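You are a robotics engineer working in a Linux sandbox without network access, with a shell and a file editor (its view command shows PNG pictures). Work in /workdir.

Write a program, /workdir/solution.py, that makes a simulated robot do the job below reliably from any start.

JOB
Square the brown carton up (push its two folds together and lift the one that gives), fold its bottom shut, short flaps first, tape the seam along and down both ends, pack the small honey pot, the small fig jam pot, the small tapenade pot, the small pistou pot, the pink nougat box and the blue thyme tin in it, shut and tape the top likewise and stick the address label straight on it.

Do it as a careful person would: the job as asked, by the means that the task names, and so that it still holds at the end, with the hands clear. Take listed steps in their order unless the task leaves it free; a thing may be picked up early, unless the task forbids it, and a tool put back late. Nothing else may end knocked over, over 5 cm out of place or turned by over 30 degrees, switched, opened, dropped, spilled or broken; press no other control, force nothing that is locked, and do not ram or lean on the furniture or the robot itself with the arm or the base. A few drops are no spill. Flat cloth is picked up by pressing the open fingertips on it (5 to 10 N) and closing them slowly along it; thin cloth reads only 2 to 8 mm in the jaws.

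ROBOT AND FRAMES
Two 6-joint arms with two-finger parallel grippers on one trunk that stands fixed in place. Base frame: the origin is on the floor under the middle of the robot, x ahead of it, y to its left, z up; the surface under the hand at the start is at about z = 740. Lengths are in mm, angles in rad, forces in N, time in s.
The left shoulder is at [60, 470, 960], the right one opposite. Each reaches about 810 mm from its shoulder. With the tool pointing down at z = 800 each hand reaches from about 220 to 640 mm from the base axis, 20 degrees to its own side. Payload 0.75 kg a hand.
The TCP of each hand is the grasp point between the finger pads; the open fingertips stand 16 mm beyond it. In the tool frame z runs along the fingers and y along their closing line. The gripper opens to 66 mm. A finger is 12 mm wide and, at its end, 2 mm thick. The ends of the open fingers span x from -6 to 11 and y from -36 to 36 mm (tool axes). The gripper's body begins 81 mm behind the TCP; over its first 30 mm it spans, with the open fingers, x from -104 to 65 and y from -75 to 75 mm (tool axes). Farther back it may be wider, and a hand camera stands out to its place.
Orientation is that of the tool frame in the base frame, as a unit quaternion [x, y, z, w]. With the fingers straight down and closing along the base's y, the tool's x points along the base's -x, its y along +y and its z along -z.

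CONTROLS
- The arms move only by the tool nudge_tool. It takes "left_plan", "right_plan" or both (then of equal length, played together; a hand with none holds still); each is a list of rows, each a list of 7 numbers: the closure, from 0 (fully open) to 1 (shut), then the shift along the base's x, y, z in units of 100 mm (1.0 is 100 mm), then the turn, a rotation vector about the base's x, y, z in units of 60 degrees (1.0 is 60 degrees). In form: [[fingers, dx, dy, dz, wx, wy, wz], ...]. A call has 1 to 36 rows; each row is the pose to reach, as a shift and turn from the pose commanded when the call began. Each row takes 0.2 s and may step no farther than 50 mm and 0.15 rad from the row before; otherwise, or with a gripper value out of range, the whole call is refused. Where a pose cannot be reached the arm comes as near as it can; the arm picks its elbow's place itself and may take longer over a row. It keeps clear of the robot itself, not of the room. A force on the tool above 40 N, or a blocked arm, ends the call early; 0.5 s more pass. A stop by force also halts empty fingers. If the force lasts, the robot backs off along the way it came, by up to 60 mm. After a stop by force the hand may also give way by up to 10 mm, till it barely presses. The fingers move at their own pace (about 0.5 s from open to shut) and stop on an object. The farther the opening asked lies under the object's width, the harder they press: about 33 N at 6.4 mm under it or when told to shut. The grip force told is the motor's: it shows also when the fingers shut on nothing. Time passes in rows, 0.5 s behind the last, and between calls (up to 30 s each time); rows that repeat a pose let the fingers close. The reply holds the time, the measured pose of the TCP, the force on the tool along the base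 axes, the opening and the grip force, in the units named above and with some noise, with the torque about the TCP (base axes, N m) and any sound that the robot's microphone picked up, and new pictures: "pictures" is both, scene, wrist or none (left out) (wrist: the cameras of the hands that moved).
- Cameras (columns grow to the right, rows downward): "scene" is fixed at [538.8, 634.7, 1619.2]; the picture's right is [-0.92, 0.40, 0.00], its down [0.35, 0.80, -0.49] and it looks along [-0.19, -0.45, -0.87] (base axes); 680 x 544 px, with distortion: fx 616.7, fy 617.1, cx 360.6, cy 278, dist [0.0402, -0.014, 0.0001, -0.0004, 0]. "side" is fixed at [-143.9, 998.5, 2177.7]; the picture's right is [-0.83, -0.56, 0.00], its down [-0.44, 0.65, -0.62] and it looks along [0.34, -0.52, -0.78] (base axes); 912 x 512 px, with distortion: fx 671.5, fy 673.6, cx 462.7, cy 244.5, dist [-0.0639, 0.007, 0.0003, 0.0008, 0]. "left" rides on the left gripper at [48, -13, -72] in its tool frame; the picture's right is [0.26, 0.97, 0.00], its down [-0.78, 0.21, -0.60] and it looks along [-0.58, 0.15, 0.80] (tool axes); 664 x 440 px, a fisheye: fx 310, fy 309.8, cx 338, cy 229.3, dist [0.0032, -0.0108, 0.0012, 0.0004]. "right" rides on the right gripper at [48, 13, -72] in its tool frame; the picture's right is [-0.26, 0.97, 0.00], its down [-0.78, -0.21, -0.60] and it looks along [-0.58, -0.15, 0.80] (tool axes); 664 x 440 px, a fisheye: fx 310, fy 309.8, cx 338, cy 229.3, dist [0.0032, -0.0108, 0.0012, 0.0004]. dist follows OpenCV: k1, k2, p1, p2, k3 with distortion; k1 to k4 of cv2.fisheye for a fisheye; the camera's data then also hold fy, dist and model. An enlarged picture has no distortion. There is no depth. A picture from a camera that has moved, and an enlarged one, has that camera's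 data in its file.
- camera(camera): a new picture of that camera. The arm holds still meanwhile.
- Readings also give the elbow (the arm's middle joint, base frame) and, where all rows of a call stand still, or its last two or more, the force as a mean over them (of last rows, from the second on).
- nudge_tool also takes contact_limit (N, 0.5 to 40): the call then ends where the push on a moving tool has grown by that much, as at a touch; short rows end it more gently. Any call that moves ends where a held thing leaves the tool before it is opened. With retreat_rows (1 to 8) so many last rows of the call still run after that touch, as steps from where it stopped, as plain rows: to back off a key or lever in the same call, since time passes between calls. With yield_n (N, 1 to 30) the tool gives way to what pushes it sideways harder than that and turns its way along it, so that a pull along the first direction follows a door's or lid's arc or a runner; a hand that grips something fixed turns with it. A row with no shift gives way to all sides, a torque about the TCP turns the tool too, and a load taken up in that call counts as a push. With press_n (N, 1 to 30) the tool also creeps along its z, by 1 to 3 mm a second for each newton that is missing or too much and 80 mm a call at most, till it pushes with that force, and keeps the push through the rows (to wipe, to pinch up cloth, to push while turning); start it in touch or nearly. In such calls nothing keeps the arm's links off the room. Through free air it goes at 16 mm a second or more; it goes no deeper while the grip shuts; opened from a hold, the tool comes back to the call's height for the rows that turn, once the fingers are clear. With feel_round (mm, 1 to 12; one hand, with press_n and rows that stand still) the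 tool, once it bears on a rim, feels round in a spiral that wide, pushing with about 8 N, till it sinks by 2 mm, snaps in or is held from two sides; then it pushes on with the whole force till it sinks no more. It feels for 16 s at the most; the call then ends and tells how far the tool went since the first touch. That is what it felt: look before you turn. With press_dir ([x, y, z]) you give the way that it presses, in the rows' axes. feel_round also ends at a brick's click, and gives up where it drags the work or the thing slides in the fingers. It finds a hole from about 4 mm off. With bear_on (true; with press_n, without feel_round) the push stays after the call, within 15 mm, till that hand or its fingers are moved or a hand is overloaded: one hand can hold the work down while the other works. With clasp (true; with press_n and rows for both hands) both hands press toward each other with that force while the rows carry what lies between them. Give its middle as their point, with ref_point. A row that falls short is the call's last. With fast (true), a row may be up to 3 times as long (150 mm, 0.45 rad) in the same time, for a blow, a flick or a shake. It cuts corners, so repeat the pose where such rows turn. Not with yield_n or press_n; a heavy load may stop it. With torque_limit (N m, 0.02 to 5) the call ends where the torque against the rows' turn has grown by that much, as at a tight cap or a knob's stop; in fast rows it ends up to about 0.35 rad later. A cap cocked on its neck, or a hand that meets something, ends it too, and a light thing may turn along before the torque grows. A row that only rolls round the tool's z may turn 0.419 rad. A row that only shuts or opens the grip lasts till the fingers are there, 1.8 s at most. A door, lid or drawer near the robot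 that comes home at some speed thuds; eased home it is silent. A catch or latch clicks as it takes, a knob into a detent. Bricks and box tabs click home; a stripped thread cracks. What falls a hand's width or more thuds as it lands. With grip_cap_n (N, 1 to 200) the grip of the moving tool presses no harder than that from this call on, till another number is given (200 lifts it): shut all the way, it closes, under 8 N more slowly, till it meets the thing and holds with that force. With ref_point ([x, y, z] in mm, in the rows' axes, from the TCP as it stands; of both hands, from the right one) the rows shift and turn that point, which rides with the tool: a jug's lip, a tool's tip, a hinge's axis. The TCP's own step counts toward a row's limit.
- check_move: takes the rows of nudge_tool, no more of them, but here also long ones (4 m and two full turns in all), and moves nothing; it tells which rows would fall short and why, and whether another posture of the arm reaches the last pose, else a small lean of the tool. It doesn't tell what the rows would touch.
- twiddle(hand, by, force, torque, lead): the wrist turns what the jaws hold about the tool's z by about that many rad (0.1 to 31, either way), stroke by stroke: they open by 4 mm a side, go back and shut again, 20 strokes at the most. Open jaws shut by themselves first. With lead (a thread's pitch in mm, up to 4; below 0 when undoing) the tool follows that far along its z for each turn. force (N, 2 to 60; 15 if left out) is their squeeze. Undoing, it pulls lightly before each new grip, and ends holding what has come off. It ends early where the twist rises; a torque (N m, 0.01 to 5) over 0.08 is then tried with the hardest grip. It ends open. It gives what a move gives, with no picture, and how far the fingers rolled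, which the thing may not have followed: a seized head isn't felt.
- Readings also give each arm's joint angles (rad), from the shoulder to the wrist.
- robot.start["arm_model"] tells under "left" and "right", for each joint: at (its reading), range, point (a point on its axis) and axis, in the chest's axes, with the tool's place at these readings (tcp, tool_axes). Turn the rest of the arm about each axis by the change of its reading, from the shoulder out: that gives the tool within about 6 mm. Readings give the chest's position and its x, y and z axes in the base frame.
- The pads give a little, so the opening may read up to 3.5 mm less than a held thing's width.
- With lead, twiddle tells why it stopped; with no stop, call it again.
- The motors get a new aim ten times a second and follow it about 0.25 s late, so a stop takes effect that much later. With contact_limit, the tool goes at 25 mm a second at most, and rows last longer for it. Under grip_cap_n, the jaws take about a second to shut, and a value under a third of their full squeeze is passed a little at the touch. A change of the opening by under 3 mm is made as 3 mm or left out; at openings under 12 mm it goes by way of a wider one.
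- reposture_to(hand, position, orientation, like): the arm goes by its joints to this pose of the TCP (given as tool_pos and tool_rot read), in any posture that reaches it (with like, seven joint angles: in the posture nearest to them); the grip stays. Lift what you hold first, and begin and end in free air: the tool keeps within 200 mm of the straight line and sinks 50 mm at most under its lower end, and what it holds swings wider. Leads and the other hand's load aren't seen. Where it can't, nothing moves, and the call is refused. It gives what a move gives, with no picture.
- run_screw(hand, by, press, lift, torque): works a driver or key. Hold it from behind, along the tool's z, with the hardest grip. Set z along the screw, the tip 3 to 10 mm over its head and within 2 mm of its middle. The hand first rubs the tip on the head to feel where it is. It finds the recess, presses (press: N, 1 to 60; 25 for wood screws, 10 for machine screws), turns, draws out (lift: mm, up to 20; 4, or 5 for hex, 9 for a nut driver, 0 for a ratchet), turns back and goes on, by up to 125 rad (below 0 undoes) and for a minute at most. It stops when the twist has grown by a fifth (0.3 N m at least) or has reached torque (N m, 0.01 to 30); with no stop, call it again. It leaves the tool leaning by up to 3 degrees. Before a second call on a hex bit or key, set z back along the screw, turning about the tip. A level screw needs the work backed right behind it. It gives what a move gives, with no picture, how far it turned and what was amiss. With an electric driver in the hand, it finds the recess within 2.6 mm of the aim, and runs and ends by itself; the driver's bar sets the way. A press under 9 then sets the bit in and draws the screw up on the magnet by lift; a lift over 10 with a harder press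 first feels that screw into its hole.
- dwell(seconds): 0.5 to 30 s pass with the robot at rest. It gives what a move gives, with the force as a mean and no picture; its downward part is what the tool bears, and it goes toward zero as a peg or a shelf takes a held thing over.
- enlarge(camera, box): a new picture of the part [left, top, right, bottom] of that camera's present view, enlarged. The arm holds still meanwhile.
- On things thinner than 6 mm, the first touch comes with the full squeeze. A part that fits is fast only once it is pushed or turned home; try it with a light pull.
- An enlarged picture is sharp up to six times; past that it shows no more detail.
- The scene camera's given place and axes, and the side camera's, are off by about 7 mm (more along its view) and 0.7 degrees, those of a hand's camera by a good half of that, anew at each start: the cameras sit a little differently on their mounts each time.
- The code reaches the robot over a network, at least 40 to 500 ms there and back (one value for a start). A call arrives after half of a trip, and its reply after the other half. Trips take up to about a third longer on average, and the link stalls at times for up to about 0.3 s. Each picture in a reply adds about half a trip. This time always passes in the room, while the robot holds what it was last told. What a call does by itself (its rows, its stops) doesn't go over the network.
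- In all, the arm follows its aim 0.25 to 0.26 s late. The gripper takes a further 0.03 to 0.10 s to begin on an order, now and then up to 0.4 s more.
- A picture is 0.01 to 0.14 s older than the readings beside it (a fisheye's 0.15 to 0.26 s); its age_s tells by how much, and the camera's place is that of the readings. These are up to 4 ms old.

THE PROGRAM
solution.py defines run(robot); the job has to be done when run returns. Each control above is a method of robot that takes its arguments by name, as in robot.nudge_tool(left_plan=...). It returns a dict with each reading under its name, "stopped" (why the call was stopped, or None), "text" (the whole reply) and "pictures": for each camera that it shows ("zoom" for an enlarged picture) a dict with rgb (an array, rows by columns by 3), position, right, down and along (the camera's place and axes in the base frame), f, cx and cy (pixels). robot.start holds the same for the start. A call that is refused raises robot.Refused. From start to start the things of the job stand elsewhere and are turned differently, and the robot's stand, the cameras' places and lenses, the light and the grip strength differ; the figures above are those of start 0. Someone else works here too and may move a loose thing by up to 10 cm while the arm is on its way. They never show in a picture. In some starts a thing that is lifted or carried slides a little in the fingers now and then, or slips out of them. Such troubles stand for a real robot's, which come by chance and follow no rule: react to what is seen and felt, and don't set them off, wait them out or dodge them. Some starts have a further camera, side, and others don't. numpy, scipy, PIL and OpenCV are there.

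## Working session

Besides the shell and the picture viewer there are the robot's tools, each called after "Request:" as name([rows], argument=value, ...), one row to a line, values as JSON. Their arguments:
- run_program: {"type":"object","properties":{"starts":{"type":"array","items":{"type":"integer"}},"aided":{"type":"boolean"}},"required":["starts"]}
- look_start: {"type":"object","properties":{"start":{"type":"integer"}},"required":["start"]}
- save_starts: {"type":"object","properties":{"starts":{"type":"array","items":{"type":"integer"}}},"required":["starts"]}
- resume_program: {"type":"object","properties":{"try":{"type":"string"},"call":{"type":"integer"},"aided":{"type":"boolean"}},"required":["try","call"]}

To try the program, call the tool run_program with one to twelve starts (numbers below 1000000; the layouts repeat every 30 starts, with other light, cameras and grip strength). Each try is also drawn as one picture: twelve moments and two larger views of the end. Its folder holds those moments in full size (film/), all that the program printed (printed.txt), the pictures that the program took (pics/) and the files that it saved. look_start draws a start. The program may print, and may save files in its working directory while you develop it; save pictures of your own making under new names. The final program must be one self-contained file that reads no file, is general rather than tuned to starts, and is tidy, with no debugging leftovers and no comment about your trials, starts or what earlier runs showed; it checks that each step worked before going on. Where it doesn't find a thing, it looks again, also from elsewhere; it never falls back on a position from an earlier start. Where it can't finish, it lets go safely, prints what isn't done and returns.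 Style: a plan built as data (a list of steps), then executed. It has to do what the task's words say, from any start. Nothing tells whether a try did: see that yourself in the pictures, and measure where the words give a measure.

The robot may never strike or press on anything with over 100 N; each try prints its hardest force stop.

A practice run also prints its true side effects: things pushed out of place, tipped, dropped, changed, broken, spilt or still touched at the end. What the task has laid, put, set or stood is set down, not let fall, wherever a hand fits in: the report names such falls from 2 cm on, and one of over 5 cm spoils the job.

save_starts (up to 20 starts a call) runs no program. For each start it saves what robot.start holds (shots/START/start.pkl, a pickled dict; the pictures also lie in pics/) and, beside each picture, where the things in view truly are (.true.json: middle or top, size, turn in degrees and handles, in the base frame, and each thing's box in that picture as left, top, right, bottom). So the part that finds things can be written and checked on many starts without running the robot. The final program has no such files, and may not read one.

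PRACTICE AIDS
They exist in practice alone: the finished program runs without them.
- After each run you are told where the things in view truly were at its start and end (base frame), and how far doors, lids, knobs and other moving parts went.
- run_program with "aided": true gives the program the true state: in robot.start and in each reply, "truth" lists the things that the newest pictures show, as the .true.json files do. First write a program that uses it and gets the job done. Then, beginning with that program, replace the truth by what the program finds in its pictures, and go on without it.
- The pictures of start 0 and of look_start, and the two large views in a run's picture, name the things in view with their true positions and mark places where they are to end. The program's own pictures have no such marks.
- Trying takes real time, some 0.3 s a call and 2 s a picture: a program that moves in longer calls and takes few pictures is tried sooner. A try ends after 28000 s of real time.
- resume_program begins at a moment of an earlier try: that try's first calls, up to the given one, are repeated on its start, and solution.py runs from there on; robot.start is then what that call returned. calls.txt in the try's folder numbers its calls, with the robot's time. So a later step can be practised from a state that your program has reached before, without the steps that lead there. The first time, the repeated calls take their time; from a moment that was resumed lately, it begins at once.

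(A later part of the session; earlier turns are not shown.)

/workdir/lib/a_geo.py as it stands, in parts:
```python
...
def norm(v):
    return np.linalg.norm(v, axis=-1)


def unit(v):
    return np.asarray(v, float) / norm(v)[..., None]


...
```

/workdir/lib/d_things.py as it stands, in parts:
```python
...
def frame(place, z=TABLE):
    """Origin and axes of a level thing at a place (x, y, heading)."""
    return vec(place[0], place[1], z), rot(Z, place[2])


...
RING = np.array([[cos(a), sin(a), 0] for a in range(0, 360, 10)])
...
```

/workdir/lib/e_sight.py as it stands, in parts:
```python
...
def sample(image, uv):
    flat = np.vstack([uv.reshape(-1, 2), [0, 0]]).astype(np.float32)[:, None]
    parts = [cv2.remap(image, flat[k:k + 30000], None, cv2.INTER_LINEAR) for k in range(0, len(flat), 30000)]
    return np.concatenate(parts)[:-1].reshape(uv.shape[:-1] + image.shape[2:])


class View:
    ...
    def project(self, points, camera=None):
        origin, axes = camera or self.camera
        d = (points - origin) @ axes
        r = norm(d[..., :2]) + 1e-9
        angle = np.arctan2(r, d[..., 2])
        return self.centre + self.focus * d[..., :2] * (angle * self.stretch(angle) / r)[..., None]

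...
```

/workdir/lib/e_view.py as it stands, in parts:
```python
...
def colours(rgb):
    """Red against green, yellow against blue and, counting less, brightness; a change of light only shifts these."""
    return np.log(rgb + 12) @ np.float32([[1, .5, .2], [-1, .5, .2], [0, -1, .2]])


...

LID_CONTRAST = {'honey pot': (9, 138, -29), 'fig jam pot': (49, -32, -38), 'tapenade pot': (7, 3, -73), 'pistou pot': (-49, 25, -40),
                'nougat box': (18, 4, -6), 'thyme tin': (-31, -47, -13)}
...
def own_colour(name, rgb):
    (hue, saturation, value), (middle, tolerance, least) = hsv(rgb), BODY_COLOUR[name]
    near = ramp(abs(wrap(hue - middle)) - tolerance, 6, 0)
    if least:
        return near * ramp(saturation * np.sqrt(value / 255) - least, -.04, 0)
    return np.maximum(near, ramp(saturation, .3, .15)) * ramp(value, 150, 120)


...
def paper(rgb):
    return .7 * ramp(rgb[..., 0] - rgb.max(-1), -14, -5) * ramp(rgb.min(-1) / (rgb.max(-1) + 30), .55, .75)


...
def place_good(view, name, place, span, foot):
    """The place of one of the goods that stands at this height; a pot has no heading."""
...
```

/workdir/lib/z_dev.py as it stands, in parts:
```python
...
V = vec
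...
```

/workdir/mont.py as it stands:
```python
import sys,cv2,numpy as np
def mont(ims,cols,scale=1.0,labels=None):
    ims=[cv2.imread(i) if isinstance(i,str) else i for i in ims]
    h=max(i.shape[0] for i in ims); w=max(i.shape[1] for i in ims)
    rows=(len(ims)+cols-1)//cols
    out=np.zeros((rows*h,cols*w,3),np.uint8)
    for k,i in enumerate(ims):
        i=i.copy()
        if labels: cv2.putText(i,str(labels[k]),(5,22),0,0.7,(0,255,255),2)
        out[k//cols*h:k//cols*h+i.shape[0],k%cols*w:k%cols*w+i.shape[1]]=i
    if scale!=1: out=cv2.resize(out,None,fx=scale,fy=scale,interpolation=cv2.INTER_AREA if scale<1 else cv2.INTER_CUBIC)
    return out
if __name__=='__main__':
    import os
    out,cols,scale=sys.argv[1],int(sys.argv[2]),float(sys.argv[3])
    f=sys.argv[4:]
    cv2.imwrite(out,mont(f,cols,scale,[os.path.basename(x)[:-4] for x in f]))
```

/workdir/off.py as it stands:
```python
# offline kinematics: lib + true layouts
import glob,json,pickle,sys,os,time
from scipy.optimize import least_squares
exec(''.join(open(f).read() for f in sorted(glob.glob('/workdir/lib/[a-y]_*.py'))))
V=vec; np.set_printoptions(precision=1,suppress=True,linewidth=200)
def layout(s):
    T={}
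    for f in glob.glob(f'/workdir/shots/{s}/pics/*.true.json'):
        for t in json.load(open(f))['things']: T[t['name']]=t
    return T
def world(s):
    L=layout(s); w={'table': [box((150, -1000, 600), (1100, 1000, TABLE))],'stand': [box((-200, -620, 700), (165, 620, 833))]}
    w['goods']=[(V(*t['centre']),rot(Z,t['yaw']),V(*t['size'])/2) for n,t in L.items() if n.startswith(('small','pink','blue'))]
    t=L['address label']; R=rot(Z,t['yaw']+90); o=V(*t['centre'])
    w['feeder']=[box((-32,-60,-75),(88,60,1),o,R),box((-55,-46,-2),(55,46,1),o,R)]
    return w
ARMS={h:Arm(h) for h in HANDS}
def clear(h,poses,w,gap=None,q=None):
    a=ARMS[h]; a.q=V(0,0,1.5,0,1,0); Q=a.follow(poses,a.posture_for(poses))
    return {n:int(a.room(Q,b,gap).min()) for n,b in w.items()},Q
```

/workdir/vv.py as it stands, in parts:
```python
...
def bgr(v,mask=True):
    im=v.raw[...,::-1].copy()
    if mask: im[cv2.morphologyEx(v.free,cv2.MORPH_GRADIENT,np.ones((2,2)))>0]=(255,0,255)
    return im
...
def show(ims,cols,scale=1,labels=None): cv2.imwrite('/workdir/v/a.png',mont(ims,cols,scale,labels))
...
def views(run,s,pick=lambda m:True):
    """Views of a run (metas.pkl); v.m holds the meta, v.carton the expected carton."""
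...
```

View /workdir/v/a.png

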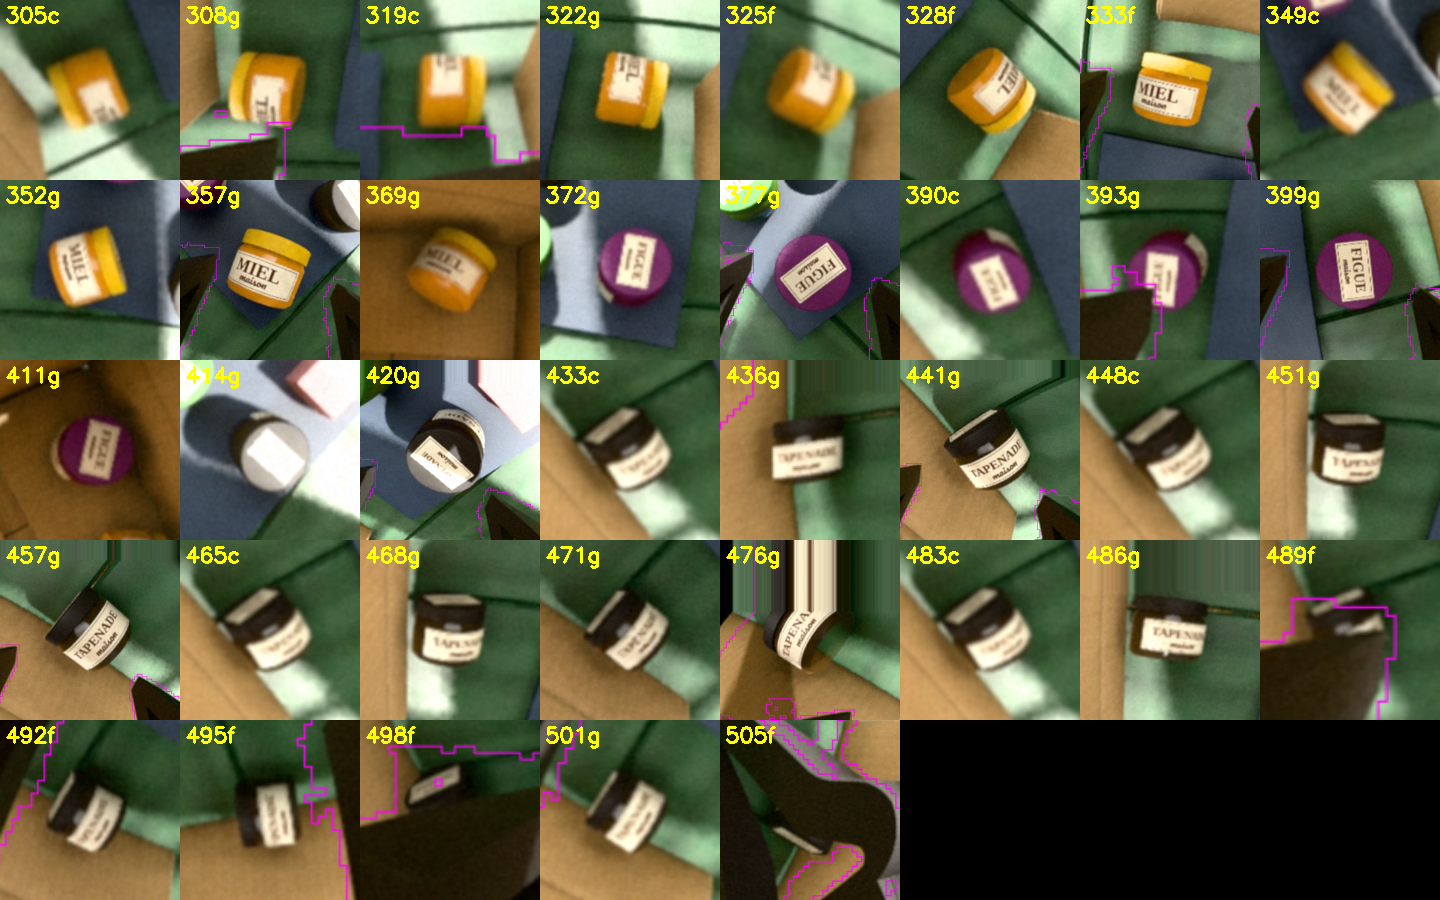

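```bash
cd /workdir && cat > t114.py <<'E'
from vv import *
def ends(v,name,f,foot):
    c=LID_CONTRAST[name]; o,A=frame(f,foot+42); out=[]
    def col(u,vs): return colours(sample(v.rgb,v.project(o+np.array([(u,w,0) for w in vs])@A.T)))
    side=np.mean([np.median((colours(sample(v.rgb,v.project(o+np.array([(u,s*14,0) for u in range(-12,13,3)])@A.T)))-colours(sample(v.rgb,v.project(o+np.array([(u,s*8.5,0) for u in range(-12,13,3)])@A.T))))@unit(c)) for s in(-1,1)])
    for s in(-1,1): out.append(np.median((col(s*21.3,range(-6,7,2))-col(s*16.5,range(-6,7,2)))@unit(c)))
    return min(out)/side
G=place_good.__globals__; G['place_burnt']=lambda *a:None; fl=G['find_labels']; last=[]
def spy(*a): last[:]=fl(*a); return last
G['find_labels']=spy; R={}
part=int(sys.argv[1])
D=[d for d in sorted(glob.glob('runs/*_start*')) if int(d[5:8]) in(85,92,100,108) and os.path.exists(d+'/metas.pkl')]
for d in D[part::2]:
    run,s=int(d[5:8]),int(d.split('start')[1])
    for v in views(run,s,lambda m:m.get('asked')):
        A=[a for a in v.m['asked'] if a[0]=='good' and 'pot' in a[1]]
        if v.m['step'] in(16,17,18,19) and len(A)>1 and run!=108: continue
        for _,name,place,span,foot in A:
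            f=place_good(v,name,place,span,foot); t=[t for n,t in v.m['truth'].items() if n.endswith(name)]
            if f is None: continue
            sc,p=min(last,key=lambda o:norm(V(*o[1][:2])-f[:2])); c=ends(v,name,p,foot)
            if t and t[0]['tilt']>20: print(v.n,name[:3],round(sc,2),round(c,2),end=' | ')
            else: R.setdefault(name,[]).append((sc,c))
print()
for n,r in R.items(): r=np.array(r); print(n,len(r),'ends',np.sort(r[:,1])[:8].round(2).tolist(),np.median(r[:,1]).round(2))
E
export OMP_NUM_THREADS=1; python3 t114.py 0 > t0.log & python3 t114.py 1 > t1.log; wait; cat t0.log t1.log; cat > t116.py <<'E'
from vv import *
ims=[]
for v in views(108,5029,lambda m:m.get('asked')):
    if v.n in(489,501,441):
        p=V(390,402,765) if v.n!=441 else V(419,205,765); w=int(310*90/norm(p-v.camera[0])); c=tuple(v.project(p)); cut=lambda im:cv2.resize(cv2.getRectSubPix(im,(2*w,2*w),c),(240,240))
        ims+=[cut(bgr(v)),cut(np.uint8(np.dstack([paper(v.rgb)]+[own_colour('tapenade pot',v.rgb)]*2)*255))]; print(sample(v.rgb,v.project(p+10*RING[::9])))
show(ims,6,1)
E
python3 t116.py
```

```text
honey pot 41 ends [0.47, 0.55, 0.55, 0.56, 0.57, 0.57, 0.59, 0.6] 0.78
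fig jam pot 44 ends [0.56, 0.58, 0.61, 0.65, 0.66, 0.7, 0.72, 0.74] 0.84
tapenade pot 49 ends [0.46, 0.47, 0.47, 0.54, 0.64, 0.65, 0.68, 0.74] 0.91
pistou pot 51 ends [0.3, 0.64, 0.64, 0.68, 0.68, 0.68, 0.72, 0.72] 0.86
[[193.3 169.8 139.7]
 [219.9 205.8 177.4]
 [ 32.4  26.8  18.5]
 [ 44.   32.1  13.7]]
[[56.1 71.7 50. ]
 [57.6 65.8 73.4]
 [64.3 72.1 81.3]
 [65.8 72.5 81.5]]
[[69.8 76.8 77.2]
 [70.2 77.4 84.7]
 [65.2 76.8 72.1]
 [70.8 77.3 87. ]]Traceback (most recent call last):
  File "/workdir/t114.py", line 1, in <module>
    from vv import *
  File "/workdir/vv.py", line 20, in <module>
    if os.path.exists('/workdir/v/a.png'): os.remove('/workdir/v/a.png')
                                           ~~~~~~~~~^^^^^^^^^^^^^^^^^^^^
FileNotFoundError: [Errno 2] No such file or directory: '/workdir/v/a.png'
```

View /workdir/v/a.png

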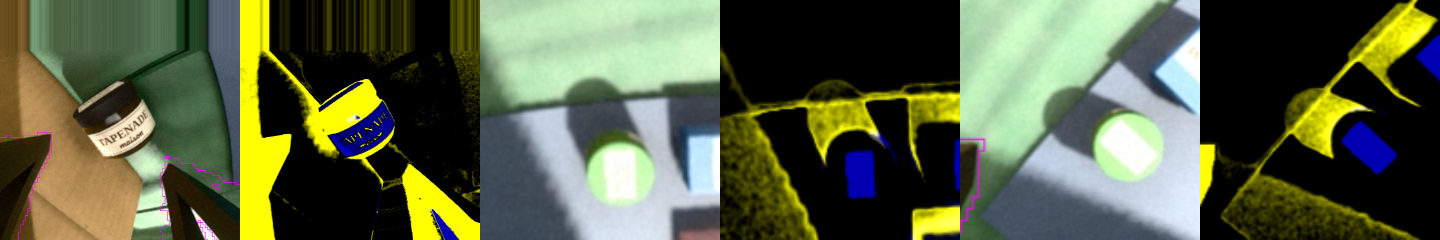

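```bash
cd /workdir && ls && wc -l lib/*.py && cat exp/over.py | head -80
```

```text
burnt0.pkl
burnt1.pkl
cal1.py
cal2.py
dev.py
dry.py
dry2.py
dry3.py
exp
fr1.py
fr2.py
fr3.py
goods0.pkl
goods1.pkl
gv.pkl
k.py
lay.py
lib
mk.sh
mk2.sh
mk3.sh
mont.py
mv.py
off.py
old
pics
pr.sh
runs
shots
solution.py
src
st.py
start0
sub.py
t0.log
t1.log
t1.py
t10.py
t100.py
t101.py
t102.py
t103.py
t104.py
t105.py
t106.py
t107.py
t108.py
t109.py
t11.py
t110.py
t111.py
t112.py
t113.py
t114.py
t115.py
t116.py
t12.py
t13.py
t14.py
t15.py
t16.py
t17.py
t18.py
t19.py
t2.py
t20.py
t21.py
t22.py
t23.py
t24.py
t25.py
t3.py
t30.py
t31.py
t32.py
t32_1.py
t32_3.py
t33.py
t34.py
t35.py
t36.py
t37.py
t38.py
t39.py
t4.py
t40.py
t41.py
t42.py
t43.py
t44.py
t45.py
t46.py
t47.py
t48.py
t49.py
t5.py
t50.py
t51.py
t52.py
t53.py
t54.py
t55.py
t56.py
t57.py
t58.py
t59.py
t6.py
t60.py
t61.py
t62.py
t63.py
t64.py
t65.py
t66.py
t67.py
t68.py
t69.py
t7.py
t70.py
t71.py
t72.pkl
t72.py
t72.txt
t73.py
t74.pkl
t74.py
t75.py
t76.py
t77.pkl
t77.py
t78.py
t79.py
t8.py
t80.py
t81.py
t82.py
t83.py
t84.py
t85.py
t86.py
t87.py
t88.py
t89.py
t9.py
t90.py
t91.py
t92.py
t93.py
t94.py
t95.py
t96.py
t97.py
t98.py
t99.py
tr.py
v
vv.py
    97 lib/a_geo.py
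   194 lib/b_arm.py
   165 lib/c_rig.py
    91 lib/d_things.py
   183 lib/e_sight.py
   366 lib/e_view.py
   219 lib/f_eyes.py
   718 lib/g_job.py
    42 lib/h_plan.py
    10 lib/i_run.py
   158 lib/z_dev.py
  2243 total
SEED=1
# practice only: let the good go at a row of the carry
DROPS = {n: int(r) for n, r in zip(GOODS, np.random.default_rng(SEED).integers(11, 16, 6))}
_go = Dev.go
def tell(s, name):
    t = [t for n, t in s.known.items() if n.endswith(name)][0]; return f"{I(t['centre'])}t{t.get('tilt')}"
def go(s, *a, **k):
    arm, name = s.arms['left'], PLAN[s.step][2].get('name')
    if name and arm.load and DROPS.get(name) and isinstance(k.get('left'), list) and len(k['left']) == 6 and not DRY:
        n = DROPS.pop(name); rows = Job.rows(s, {'left': k['left']}, 25, 6)['left'][:n]
        _go(s, left=[(p, R, g if j < n - 2 else .1, f) for j, (p, R, g, f) in enumerate(rows)], step=26, turn=6.1, limits={'grip_cap_n': 200})
        s.call('dwell', seconds=2); arm.unload(); raise Trouble(f'dropped {tell(s, name)}')
    return _go(s, *a, **k)
Dev.go = go
def turn_over(s, name, lid):
    print('\n TURN', tell(s, name), end=' '); r = Job.turn_over(s, name, lid); print('->', tell(s, name), I(10 * r), f'#{s.n}'); return r
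Dev.turn_over = turn_over
def turning_grip(s, name, middle, lying):
    b, a, w = r = Job.turning_grip(s, name, middle, lying); print(f'grip{I(10 * b[:, 2])}>{I(10 * a[:, 2])} e{s.ease_at(name, middle, b):.2f}', end=' '); return r
Dev.turning_grip = turning_grip
```

```bash
cd /workdir && cat lib/e_view.py
```

```text
# ---------------------------------------------------------------- the carton in a picture

def card_edges(carton):
    """Points on the rims of both faces of every piece of card: the piece's number, and place, along and outward in its own axes."""
    pieces, parts = [], []
    for k, (_, _, (x, y, z)) in enumerate(carton.boxes()):
        for face in (-z, z):
            parts.append(rectangle(x, y, face, 11))
            parts[-1][2, :, 2] = np.sign(face)
            pieces += [k] * parts[-1].shape[1]
    return np.array(pieces), np.concatenate(parts, 1)


def placed(boxes, pieces, edges):
    """Such edges in the base frame."""
    middles, axes = (np.array([b[k] for b in boxes])[pieces] for k in (0, 1))
    out = np.einsum('nij,knj->kni', axes, edges)
    out[0] += middles
    return out


def outline(view, boxes, pieces, edges):
    """Which of the edges show as a piece's contour, the ways outward from them, and which of them have no card behind them."""
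    eye, (points, along, corner) = view.camera[0], placed(boxes, pieces, edges)
    out = unit(np.cross(points - eye, along))
    out *= np.sign((out * corner).sum(1))[:, None]
    own = placed(boxes, pieces, edges[[0, 2]] * [[[1, 1, 1]], [[0, 0, 1]]])[1]
    contour = ((out * own).sum(1) > 0) & ((out * (corner - own)).sum(1) > 0)
    behind = np.min([cast(eye, unit(points + d * out - eye), boxes) for d in (1, 5)], 0) - norm(points - eye)
    seen = contour & (behind > 25)
    return seen, np.stack([points, along, out])[:, seen], np.isinf(behind[seen])


def card_colour(view, boxes):
    """A likeness for card in this picture's light, taken from where the boxes are expected."""
    uv = view.project(np.vstack([box_skin((middle, axes, .8 * half)) for middle, axes, half in boxes]))
    rgb = sample(view.rgb, uv)
    hue, saturation, _ = hsv(np.vstack([rgb[brown(rgb) * sample(view.free, uv) > .9], [190, 150, 100]]))
    (reddest, usual), palest = np.percentile(hue, (20, 50)), np.percentile(saturation, 20)

    def like(rgb):
        hue, saturation, value = hsv(rgb)
        return ramp(hue - reddest, -6, -2.5) * ramp(hue - usual, 26, 14) * ramp(saturation / palest, .5, .75) * ramp(value, 15, 30)

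    return like


def fit_carton(view, carton, like, reaches):
    """Move the carton and its open flaps until its contours lie on those in the picture. Gives it and the share that does."""
    pieces, edges = card_edges(carton)
    loose, shares = [name for name in FLAPS if carton.flaps[name] != 90], []
    slack = 4 if carton.lower == 0 and carton.axes[2, 2] < .5 else 1

    def make(x):
        return carton.but(carton.middle[:2] + x[:2], rot(Z, x[2]) @ carton.axes, x[3], **dict(zip(loose, x[4:])))

    def measure(x, reach):
        seen, shown, outer = outline(view, make(x).boxes(), pieces, edges)
        shares.append(Match(view, shown[:, outer], like, reach).share)
        use = outer | (reach < 9)
        match, use = Match(view, shown[:, use], like, reach), np.flatnonzero(seen)[use]
        return lambda x: match.misfit(placed(make(x).boxes(), pieces[use], edges[:1, use])[0])

    x = vec(0, 0, 0, carton.skew, *[carton.flaps[name] for name in loose])
    x = refine(x, vec(20, 20, 8, slack, *[2] * len(loose)), measure, reaches, x * [1, 1, 1, slack > 1, *[1] * len(loose)])
    return make(x), shares[-1]


def flap_angle(view, carton, like, name):
    """A flap's angle: the given one, unless its contour is missing there and clear at another."""
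    pieces, edges = card_edges(carton)
    own = (pieces == 4 + 2 * FLAPS.index(name)) & (edges[0, :, 1] > -FLAP / 2)

    def fit(angle):
        match = Match(view, outline(view, carton.but(**{name: angle}).boxes(), pieces[own], edges[:, own])[1], like, 3)
        return match.hits / max(match.count, 8), angle

    share, angle = fit(carton.flaps[name])
    if angle == 90 or share > .25:
        return angle
    return max([(.6, angle)] + [fit(a) for a in np.arange(-20, 85, 1.5)])[1]


def match_carton(view, carton):
    """Such a fit after a search for the carton's place and its flaps' angles."""
    reaches, like = (22, 16, 11, 8, 6, 4, 3, 3), card_colour(view, carton.boxes())
    best, share = fit_carton(view, carton, like, reaches)
    if share < .74:
        _, edges, outer = outline(view, carton.boxes(), *card_edges(carton))
        edges = edges[:, outer]
        edges[0, :, :2] -= carton.middle[:2]
        place = search(view, edges, like, vec(*carton.middle[:2], 0), (110, 110, 24), 14)
        other, other_share = fit_carton(view, carton.but(place, rot(Z, place[2]) @ carton.axes), like, reaches)
        best = other if other_share > share + .1 else best
    return fit_carton(view, best.but(**{name: flap_angle(view, best, like, name) for name in FLAPS}), like, reaches[3:])


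def place_carton(view, expected, guesses):
    """The carton as the picture shows it: as expected, unless another guess fits clearly better. None if it is not seen clearly."""
    best, share = match_carton(view, expected)
    for guess in guesses:
        other, other_share = match_carton(view, guess)
        if other_share > share + .08:
            best, share = other, other_share
    return best if share > .74 else None


# ---------------------------------------------------------------- the flat carton and the tape gun in a picture

def match_edges(view, edges, like, place, span, width):
    """The share of a thing's edges that is found, and its place near the given one. The edges are a function of the place."""
    def measure(x, reach):
        own = edges(x)
        matches.append(Match(view, moved(own, x), like, reach))
        return lambda x: matches[-1].misfit(moved(own, x)[0])

    matches = []
    found = refine(search(view, edges(place), like, place, span, width), vec(15, 15, 8), measure, (16, 12, 8, 6, 4, 3, 3))
    return matches[-1].share * (matches[-1].count > 25), found


def fit_edges(*args):
    share, found = match_edges(*args)
    return found if share > .62 else None


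def place_flat(view, place):
    return fit_edges(view, lambda _: FLAT_EDGES, card_colour(view, flat_boxes(place)), place, (110, 110, 30), 14)


def contour(eye, corners):
    """The edge points of a convex body's outline as seen from an eye."""
    middle = corners.mean(0)
    seen = (corners - eye) @ aim(middle - eye, X + Y)
    hull = corners[cv2.convexHull(np.float32(1000 * seen[:, :2] / seen[:, 2:]), returnPoints=False)[:, 0]]
    parts = []
    for a, b in zip(hull, np.roll(hull, -1, 0)):
        count = round(norm(b - a) / 5)
        for p in a + np.outer((np.arange(count) + .5) / max(count, 1), b - a):
            out = unit(np.cross(p - eye, b - a))
            parts.append([p, unit(b - a), out * np.sign(out @ (p - middle))])
    return np.stack(parts, 1)


def red(rgb):
    hue, saturation, value = hsv(rgb)
    return ramp(abs(hue + 2), 22, 14) * ramp(saturation, .08, .2) * ramp(value, 25, 45)


GUN_RED = [np.array([(x, 33 + y * a, GUN_LEVEL + z * b) for x in (-292, -165.7) for y, z in ((11, 12), (8.6, 17.9), (2.8, 20.3))
                     for a in (-1, 1) for b in (-1, 1)]), RING * 37.8 + vec(-105.7, 60, GUN_LEVEL + 26.8)]


def place_gun(view, place, span):
    """The gun's place, from its red handle and hub."""
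    def edges(place):
        origin, axes = frame(place, 0)
        return np.concatenate([contour((view.camera[0] - origin) @ axes, part) for part in GUN_RED], 1)

    return fit_edges(view, edges, red, place, span, 7)


# ---------------------------------------------------------------- the goods, by the labels on their tops, and the address label

def colours(rgb):
    """Red against green, yellow against blue and, counting less, brightness; a change of light only shifts these."""
    return np.log(rgb + 12) @ np.float32([[1, .5, .2], [-1, .5, .2], [0, -1, .2]])


def label_fits(view, place, level, span, half, ground, contrast, pixel, step):
    """Search a level plane for a white rectangle on a ground whose colour differs from it by this contrast.
    Gives the best separate fits as (correlation, place)."""
    size = norm(vec(*half)) + 18
    r, n = int(size / pixel), int(span[0] / pixel)
    x, y = np.meshgrid(*[np.arange(-n - r, n + r + 1) * pixel] * 2)
    uv = view.project(np.stack([x + place[0], y + place[1], 0 * x + level], -1))
    blur = pixel * view.focus[0] / norm(view.camera[0] - vec(*place[:2], level)) / 3
    rgb = cv2.morphologyEx(sample(cv2.GaussianBlur(view.rgb, (0, 0), blur), uv), cv2.MORPH_CLOSE, np.ones((int(2.3 / pixel + .5) * 2 + 1,) * 2))
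    free, image = sample(view.free, uv), colours(rgb)
    layers = [free * layer for layer in (1, image @ np.float32(unit(contrast)), (image ** 2).sum(-1), *np.moveaxis(image, -1, 0))]
    x, y = (a[n:n + 2 * r + 1, n:n + 2 * r + 1] for a in (x, y))
    turns, scores = place[2] + np.arange(-span[2], span[2] + .1, step), []
    for turn in turns:
        u, v = x * cos(turn) + y * sin(turn), y * cos(turn) - x * sin(turn)
        label = np.float32(ramp(np.maximum(abs(u) - half[0], abs(v) - half[1]), pixel, -pixel))
        mask = np.maximum(label, np.float32(ramp(ground(u, v), 0, -2 * pixel)))
        area, total, squares, *sums = (cv2.matchTemplate(layer, mask, cv2.TM_CCORR) + 1e-3 for layer in layers)
        inner, inner_total = (cv2.matchTemplate(layer, label, cv2.TM_CCORR) for layer in layers[:2])
        spread = np.maximum(squares - sum(s * s for s in sums) / area, 0) + mask.sum() * .02 ** 2
        scores.append((total * inner / area - inner_total) * np.sqrt(abs(area) / mask.sum() / spread / np.maximum(inner - inner ** 2 / area, 1)))
    best, turn = np.max(scores, 0), turns[np.argmax(scores, 0)]
    peaks = np.argwhere(best == cv2.dilate(best, np.ones((r, r))))
    return sorted(((best[j, i], (place[0] + (i - n) * pixel, place[1] + (j - n) * pixel, turn[j, i])) for j, i in peaks), reverse=True)


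def find_labels(view, place, level, span, half, ground, contrast, count):
    """The likeliest places of such a label, searched coarsely and then finely."""
    pixel = np.sqrt(norm(vec(*half))) / 2.4
    return [label_fits(view, rough, level, (2 * pixel, 2 * pixel, 9), half, ground, contrast, pixel / 3.5, 1.5)[0]
            for _, rough in label_fits(view, place, level, span, half, ground, contrast, pixel, 9)[:count]]


LID_CONTRAST = {'honey pot': (9, 138, -29), 'fig jam pot': (49, -32, -38), 'tapenade pot': (7, 3, -73), 'pistou pot': (-49, 25, -40),
                'nougat box': (18, 4, -6), 'thyme tin': (-31, -47, -13)}
LID_LABEL = {'nougat box': (14, 18), 'thyme tin': (12.5, 20)}
PALE = ('honey pot', 'nougat box')  # their tops burn out in strong light
# Each one's hue, the tolerance on it, and how vivid it is at least; the tapenade pot is dark, and its lid grey.
BODY_COLOUR = {'honey pot': (47, 14, .07), 'fig jam pot': (-38, 28, .13), 'tapenade pot': (20, 45, 0),
               'pistou pot': (96, 24, .3), 'nougat box': (-8, 22, .07), 'thyme tin': (-158, 20, .24)}


def own_colour(name, rgb):
    (hue, saturation, value), (middle, tolerance, least) = hsv(rgb), BODY_COLOUR[name]
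    near = ramp(abs(wrap(hue - middle)) - tolerance, 6, 0)
    if least:
        return near * ramp(saturation * np.sqrt(value / 255) - least, -.04, 0)
    return np.maximum(near, ramp(saturation, .3, .15)) * ramp(value, 150, 120)


def burnt(rgb):
    return .8 * ramp(rgb.min(-1), 225, 245)


def paper(rgb):
    return .7 * ramp(rgb[..., 0] - rgb.max(-1), -14, -5) * ramp(rgb.min(-1) / (rgb.max(-1) + 30), .55, .75)


def place_body(view, name, place, span, foot, attitudes, white):
    """The middle and the axes of one of the goods, by its outline. It rests at this height in one of these attitudes,
    and shows its own colour and this kind of white."""
    size = GOODS[name]
    corners = POT_SKIN if size is POT else np.array([*product((-.5, .5), repeat=3)]) * size

    def like(rgb):
        return np.maximum(own_colour(name, rgb), white(rgb))

    def fit(attitude, turn):
        def edges(x):
            return contour((view.camera[0] - frame(x, 0)[0]) @ rot(Z, x[2]), corners @ attitude.T + height * Z)

        height = foot + abs(attitude[2]) @ size / 2
        share, found = match_edges(view, edges, like, vec(*place[:2], turn), (span, span, 0), 7)
        points, _, out = moved(edges(found), found)
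        coloured = own_colour(name, sample(view.rgb, view.project(points - 2.5 * out))).mean() > .2
        return share * (coloured or span <= 30), vec(*found[:2], height), rot(Z, found[2]) @ attitude

    share, *pose = max((fit(attitude, turn) for attitude in attitudes for turn in range(0, 180, 180 if size is POT and attitude is EYE3 else 15)),
                       key=lambda option: option[0])
    return pose if share > .62 else None


def place_burnt(view, name, place, span, foot):
    """The place of one of the goods that stands upright, in light that burns its top out."""
    pose = place_body(view, name, place, span, foot, [EYE3], burnt)
    if pose is None or np.median(sample(view.rgb[..., :2].min(-1), view.project(pose[0] + GOODS[name] * Z / 2 + 18 * RING))) < 225:
        return None
    return vec(*pose[0][:2], heading(pose[1][:, 0]))


def place_good(view, name, place, span, foot):
    """The place of one of the goods that stands at this height; a pot has no heading."""
    size, half, contrast = GOODS[name], LID_LABEL.get(name, (18.5, 10.5)), LID_CONTRAST[name]
    x, y = size[:2] / 2
    rim, edge = np.stack([RING * 23.7, RING]) if size is POT else rectangle(x, y, 0, 5)[[0, 2]], rectangle(*half, 0, 3)[[0, 2]]
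    edge = edge[:, edge[1, :, int(size is POT)] != 0]

    def top(u, v):
        return np.hypot(u, v) - 23 if size is POT else np.maximum(abs(u) - x, abs(v) - y) + 1

    def judge(score, found):
        """The correlation, marked down unless a rim lies all round, the label is white, and the top's colour begins at its edges."""
        origin, axes = frame(found, foot + size[2])
        uv = [view.project(origin + (points + d * out) @ axes.T) for points, out in (rim, edge) for d in (-3.3, 3.3)]
        inside, outside, label, ground = (colours(sample(view.rgb, p)) for p in uv)
        tint, agreement = np.median(label, 0), unit(ground - label + 1e-6) @ unit(contrast)
        if name in PALE and (own_colour(name, sample(view.rgb, uv[3])).mean() < .2
                             or np.percentile((ground - label) @ unit(contrast), 20) < .0009 * norm(vec(*contrast))):
            return 0
        return score * (ramp(np.percentile(norm(inside - outside), 25), .04, .12) * ramp(np.percentile(agreement, 20), .5, .94)
                        * ramp(abs(tint[0] - .07), .33, .21) * ramp(abs(tint[1] - .2), .45, .3) * ramp(sample(view.free, uv[0]).mean(), .5, .8))

    fits = find_labels(view, vec(*place[:2], 0), foot + size[2], (span, span, 90), half, top, contrast, 2 + span // 50)
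    score, found = max((judge(*fit), fit[1]) for fit in fits)
    if score < (.38 if span > 50 else .3):
        found = place_burnt(view, name, place, span, foot) if name in PALE else None
    return None if found is None else vec(*found[:2], wrap(found[2], 180) * (size is not POT))


def place_fallen(view, name, place, span, foot, lid):
    """The middle and the axes of one of the goods that may lie any way up. On its side, a pot's top is its lighter end,
    and the top of the others is taken to face toward lid."""
    size, place = GOODS[name], vec(*place[:2], 0)
    ball = contour(view.camera[0] - place, 24 * RING[::3] @ aim(view.camera[0] - place - foot * Z, X + Y).T + (foot + 20) * Z)
    for _ in range(1 + span // 100):
        rough = search(view, ball, lambda rgb: own_colour(name, rgb), place, (span, span, 0), 10)
        if pose := place_body(view, name, rough, 40, foot, [EYE3, rot(Y, 90), rot(X, 90)][:2 if size is POT else 3], paper):
            break
        view.hide(view.covered([box((-30, -30, 0), (30, 30, 40), *frame(rough, foot))]))
    else:
        return None
    middle, axes = pose
    if axes[2, 2] > .5:
        lid = -Z if place_good(view, name, middle, 30, foot) is None else Z
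    elif size is POT:
        arc = middle + 23.5 * RING[np.arange(-5, 6)] @ aim(axes[:, 2], view.camera[0] - middle).T
        lid = sum(end * np.median(sample(view.rgb, view.project(arc + 17 * end)).sum(-1)) for end in (axes[:, 2], -axes[:, 2]))
    return middle, axes @ rot(Y, 180 * (axes[:, 2] @ lid < 0))


def place_label(view, place, span, level=LABEL_TOP):
    """The address label's place at a level: where a rectangle of its size is whiter inside than outside all along its rim."""
    rim = rectangle(*LABEL_HALF, level, 7)
    white = np.log(cv2.morphologyEx(view.rgb[..., 2], cv2.MORPH_CLOSE, np.ones((5, 5))) + 12)
    white[view.free < .5] = np.nan

    def steps(turn, shifts, width):
        points, _, out = rim @ rot(Z, turn).T
        inside, outside = (sample(white, view.project(points + s * width * out + shifts)) for s in (-1, 1))
        return np.nan_to_num(inside - outside)

    for width, enough in ((6, .08), (2.5, .15), (1.2, .3)):
        shifts, turns = places(place, span, [.7 * width] * 3)
        scores = np.array([np.tanh(steps(turn, shifts, width) / enough).mean(1) for turn in turns])
        k, n = np.unravel_index(scores.argmax(), scores.shape)
        place, span = vec(*shifts[n, 0, :2], turns[k]), [1.3 * width] * 3
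    return place if (steps(turns[k], shifts[n], 3.5) > .06).mean() > .77 else None


# ---------------------------------------------------------------- the tape

def roller_aside(view, carton, x, z, expected):
    """How far the gun's roller, z above the carton, lies beside the seam, by its black rim; as expected if that is not seen."""
    arc = np.array([(-12.3 * cos(a), -25, RIM + 2 + ROLLER + z + 12.3 * sin(a)) for a in range(-32, 65, 8)])
    grid = np.stack(np.meshgrid(x + np.arange(-14, 14.1, .7), np.arange(-45, 40, .7), 0), -1).reshape(-1, 1, 3)
    light = np.log(view.rgb[..., 0] + 12)
    inner, rim, outer = (sample(light, view.project(carton.middle + (grid + arc + y * Y) @ carton.axes.T)) for y in (3.5, 0, -4))
    score = np.clip(np.minimum(inner, outer) - rim, -.2, .8).mean(1)
    return grid[score.argmax(), 0, 1] if score.max() > .25 else expected


def top_aside(view, carton):
    """How far the carton's top lies to the left of its expected place, by its right edge; 0 if that is not seen."""
    edge, shifts = np.array([vec(x, -WIDE - CARD / 2, RIM + 2) for x in range(-60, 81, 10)]), np.arange(-36, 37)
    uv = view.project(carton.middle + (edge + shifts[:, None, None] * Y) @ carton.axes.T)
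    card = card_colour(view, carton.boxes())(sample(view.rgb, uv)).mean(1)
    steps = card[8:] - card[:-8]
    return np.average(shifts[4:-4], weights=np.maximum(steps - .8 * steps.max(), 0)) if steps.max() > .5 else 0


def is_taped(view, carton, part):
    """True if both edges of a strip of tape are seen all along the seam, or well down the near or the far wall; else None."""
    if part == 'seam':
        line, facing = [vec(x, 0, RIM + 2) for x in range(-80, 81, 10)], Z
    else:
        facing = X if part == 'far' else -X
        line = [(LONG + CARD) * facing + (RIM - z) * Z for z in range(8, 37, 4)]
    if unit(view.camera[0] - carton.at(*line[0])) @ carton.axes @ facing < .12:
        return None
    uv = view.project(carton.middle + (np.array(line)[:, None] + np.outer(np.arange(-47, 48), Y)) @ carton.axes.T)
    image, free = cv2.blur(colours(sample(view.rgb, uv))[..., :2], (5, 1)), sample(view.free, uv)
    step = (image[:, 8:] - image[:, :-8]) * (free[:, 8:] * free[:, :-8])[..., None]
    edges = np.sqrt(np.maximum(-(step[:, :-48] * step[:, 48:]).sum(-1), 0))
    strip = cv2.dilate(edges, np.ones((1, 9)))[:, np.minimum(edges, .15).sum(0).argmax()]
    return True if (strip < .045).sum() <= (part == 'seam') else None
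```

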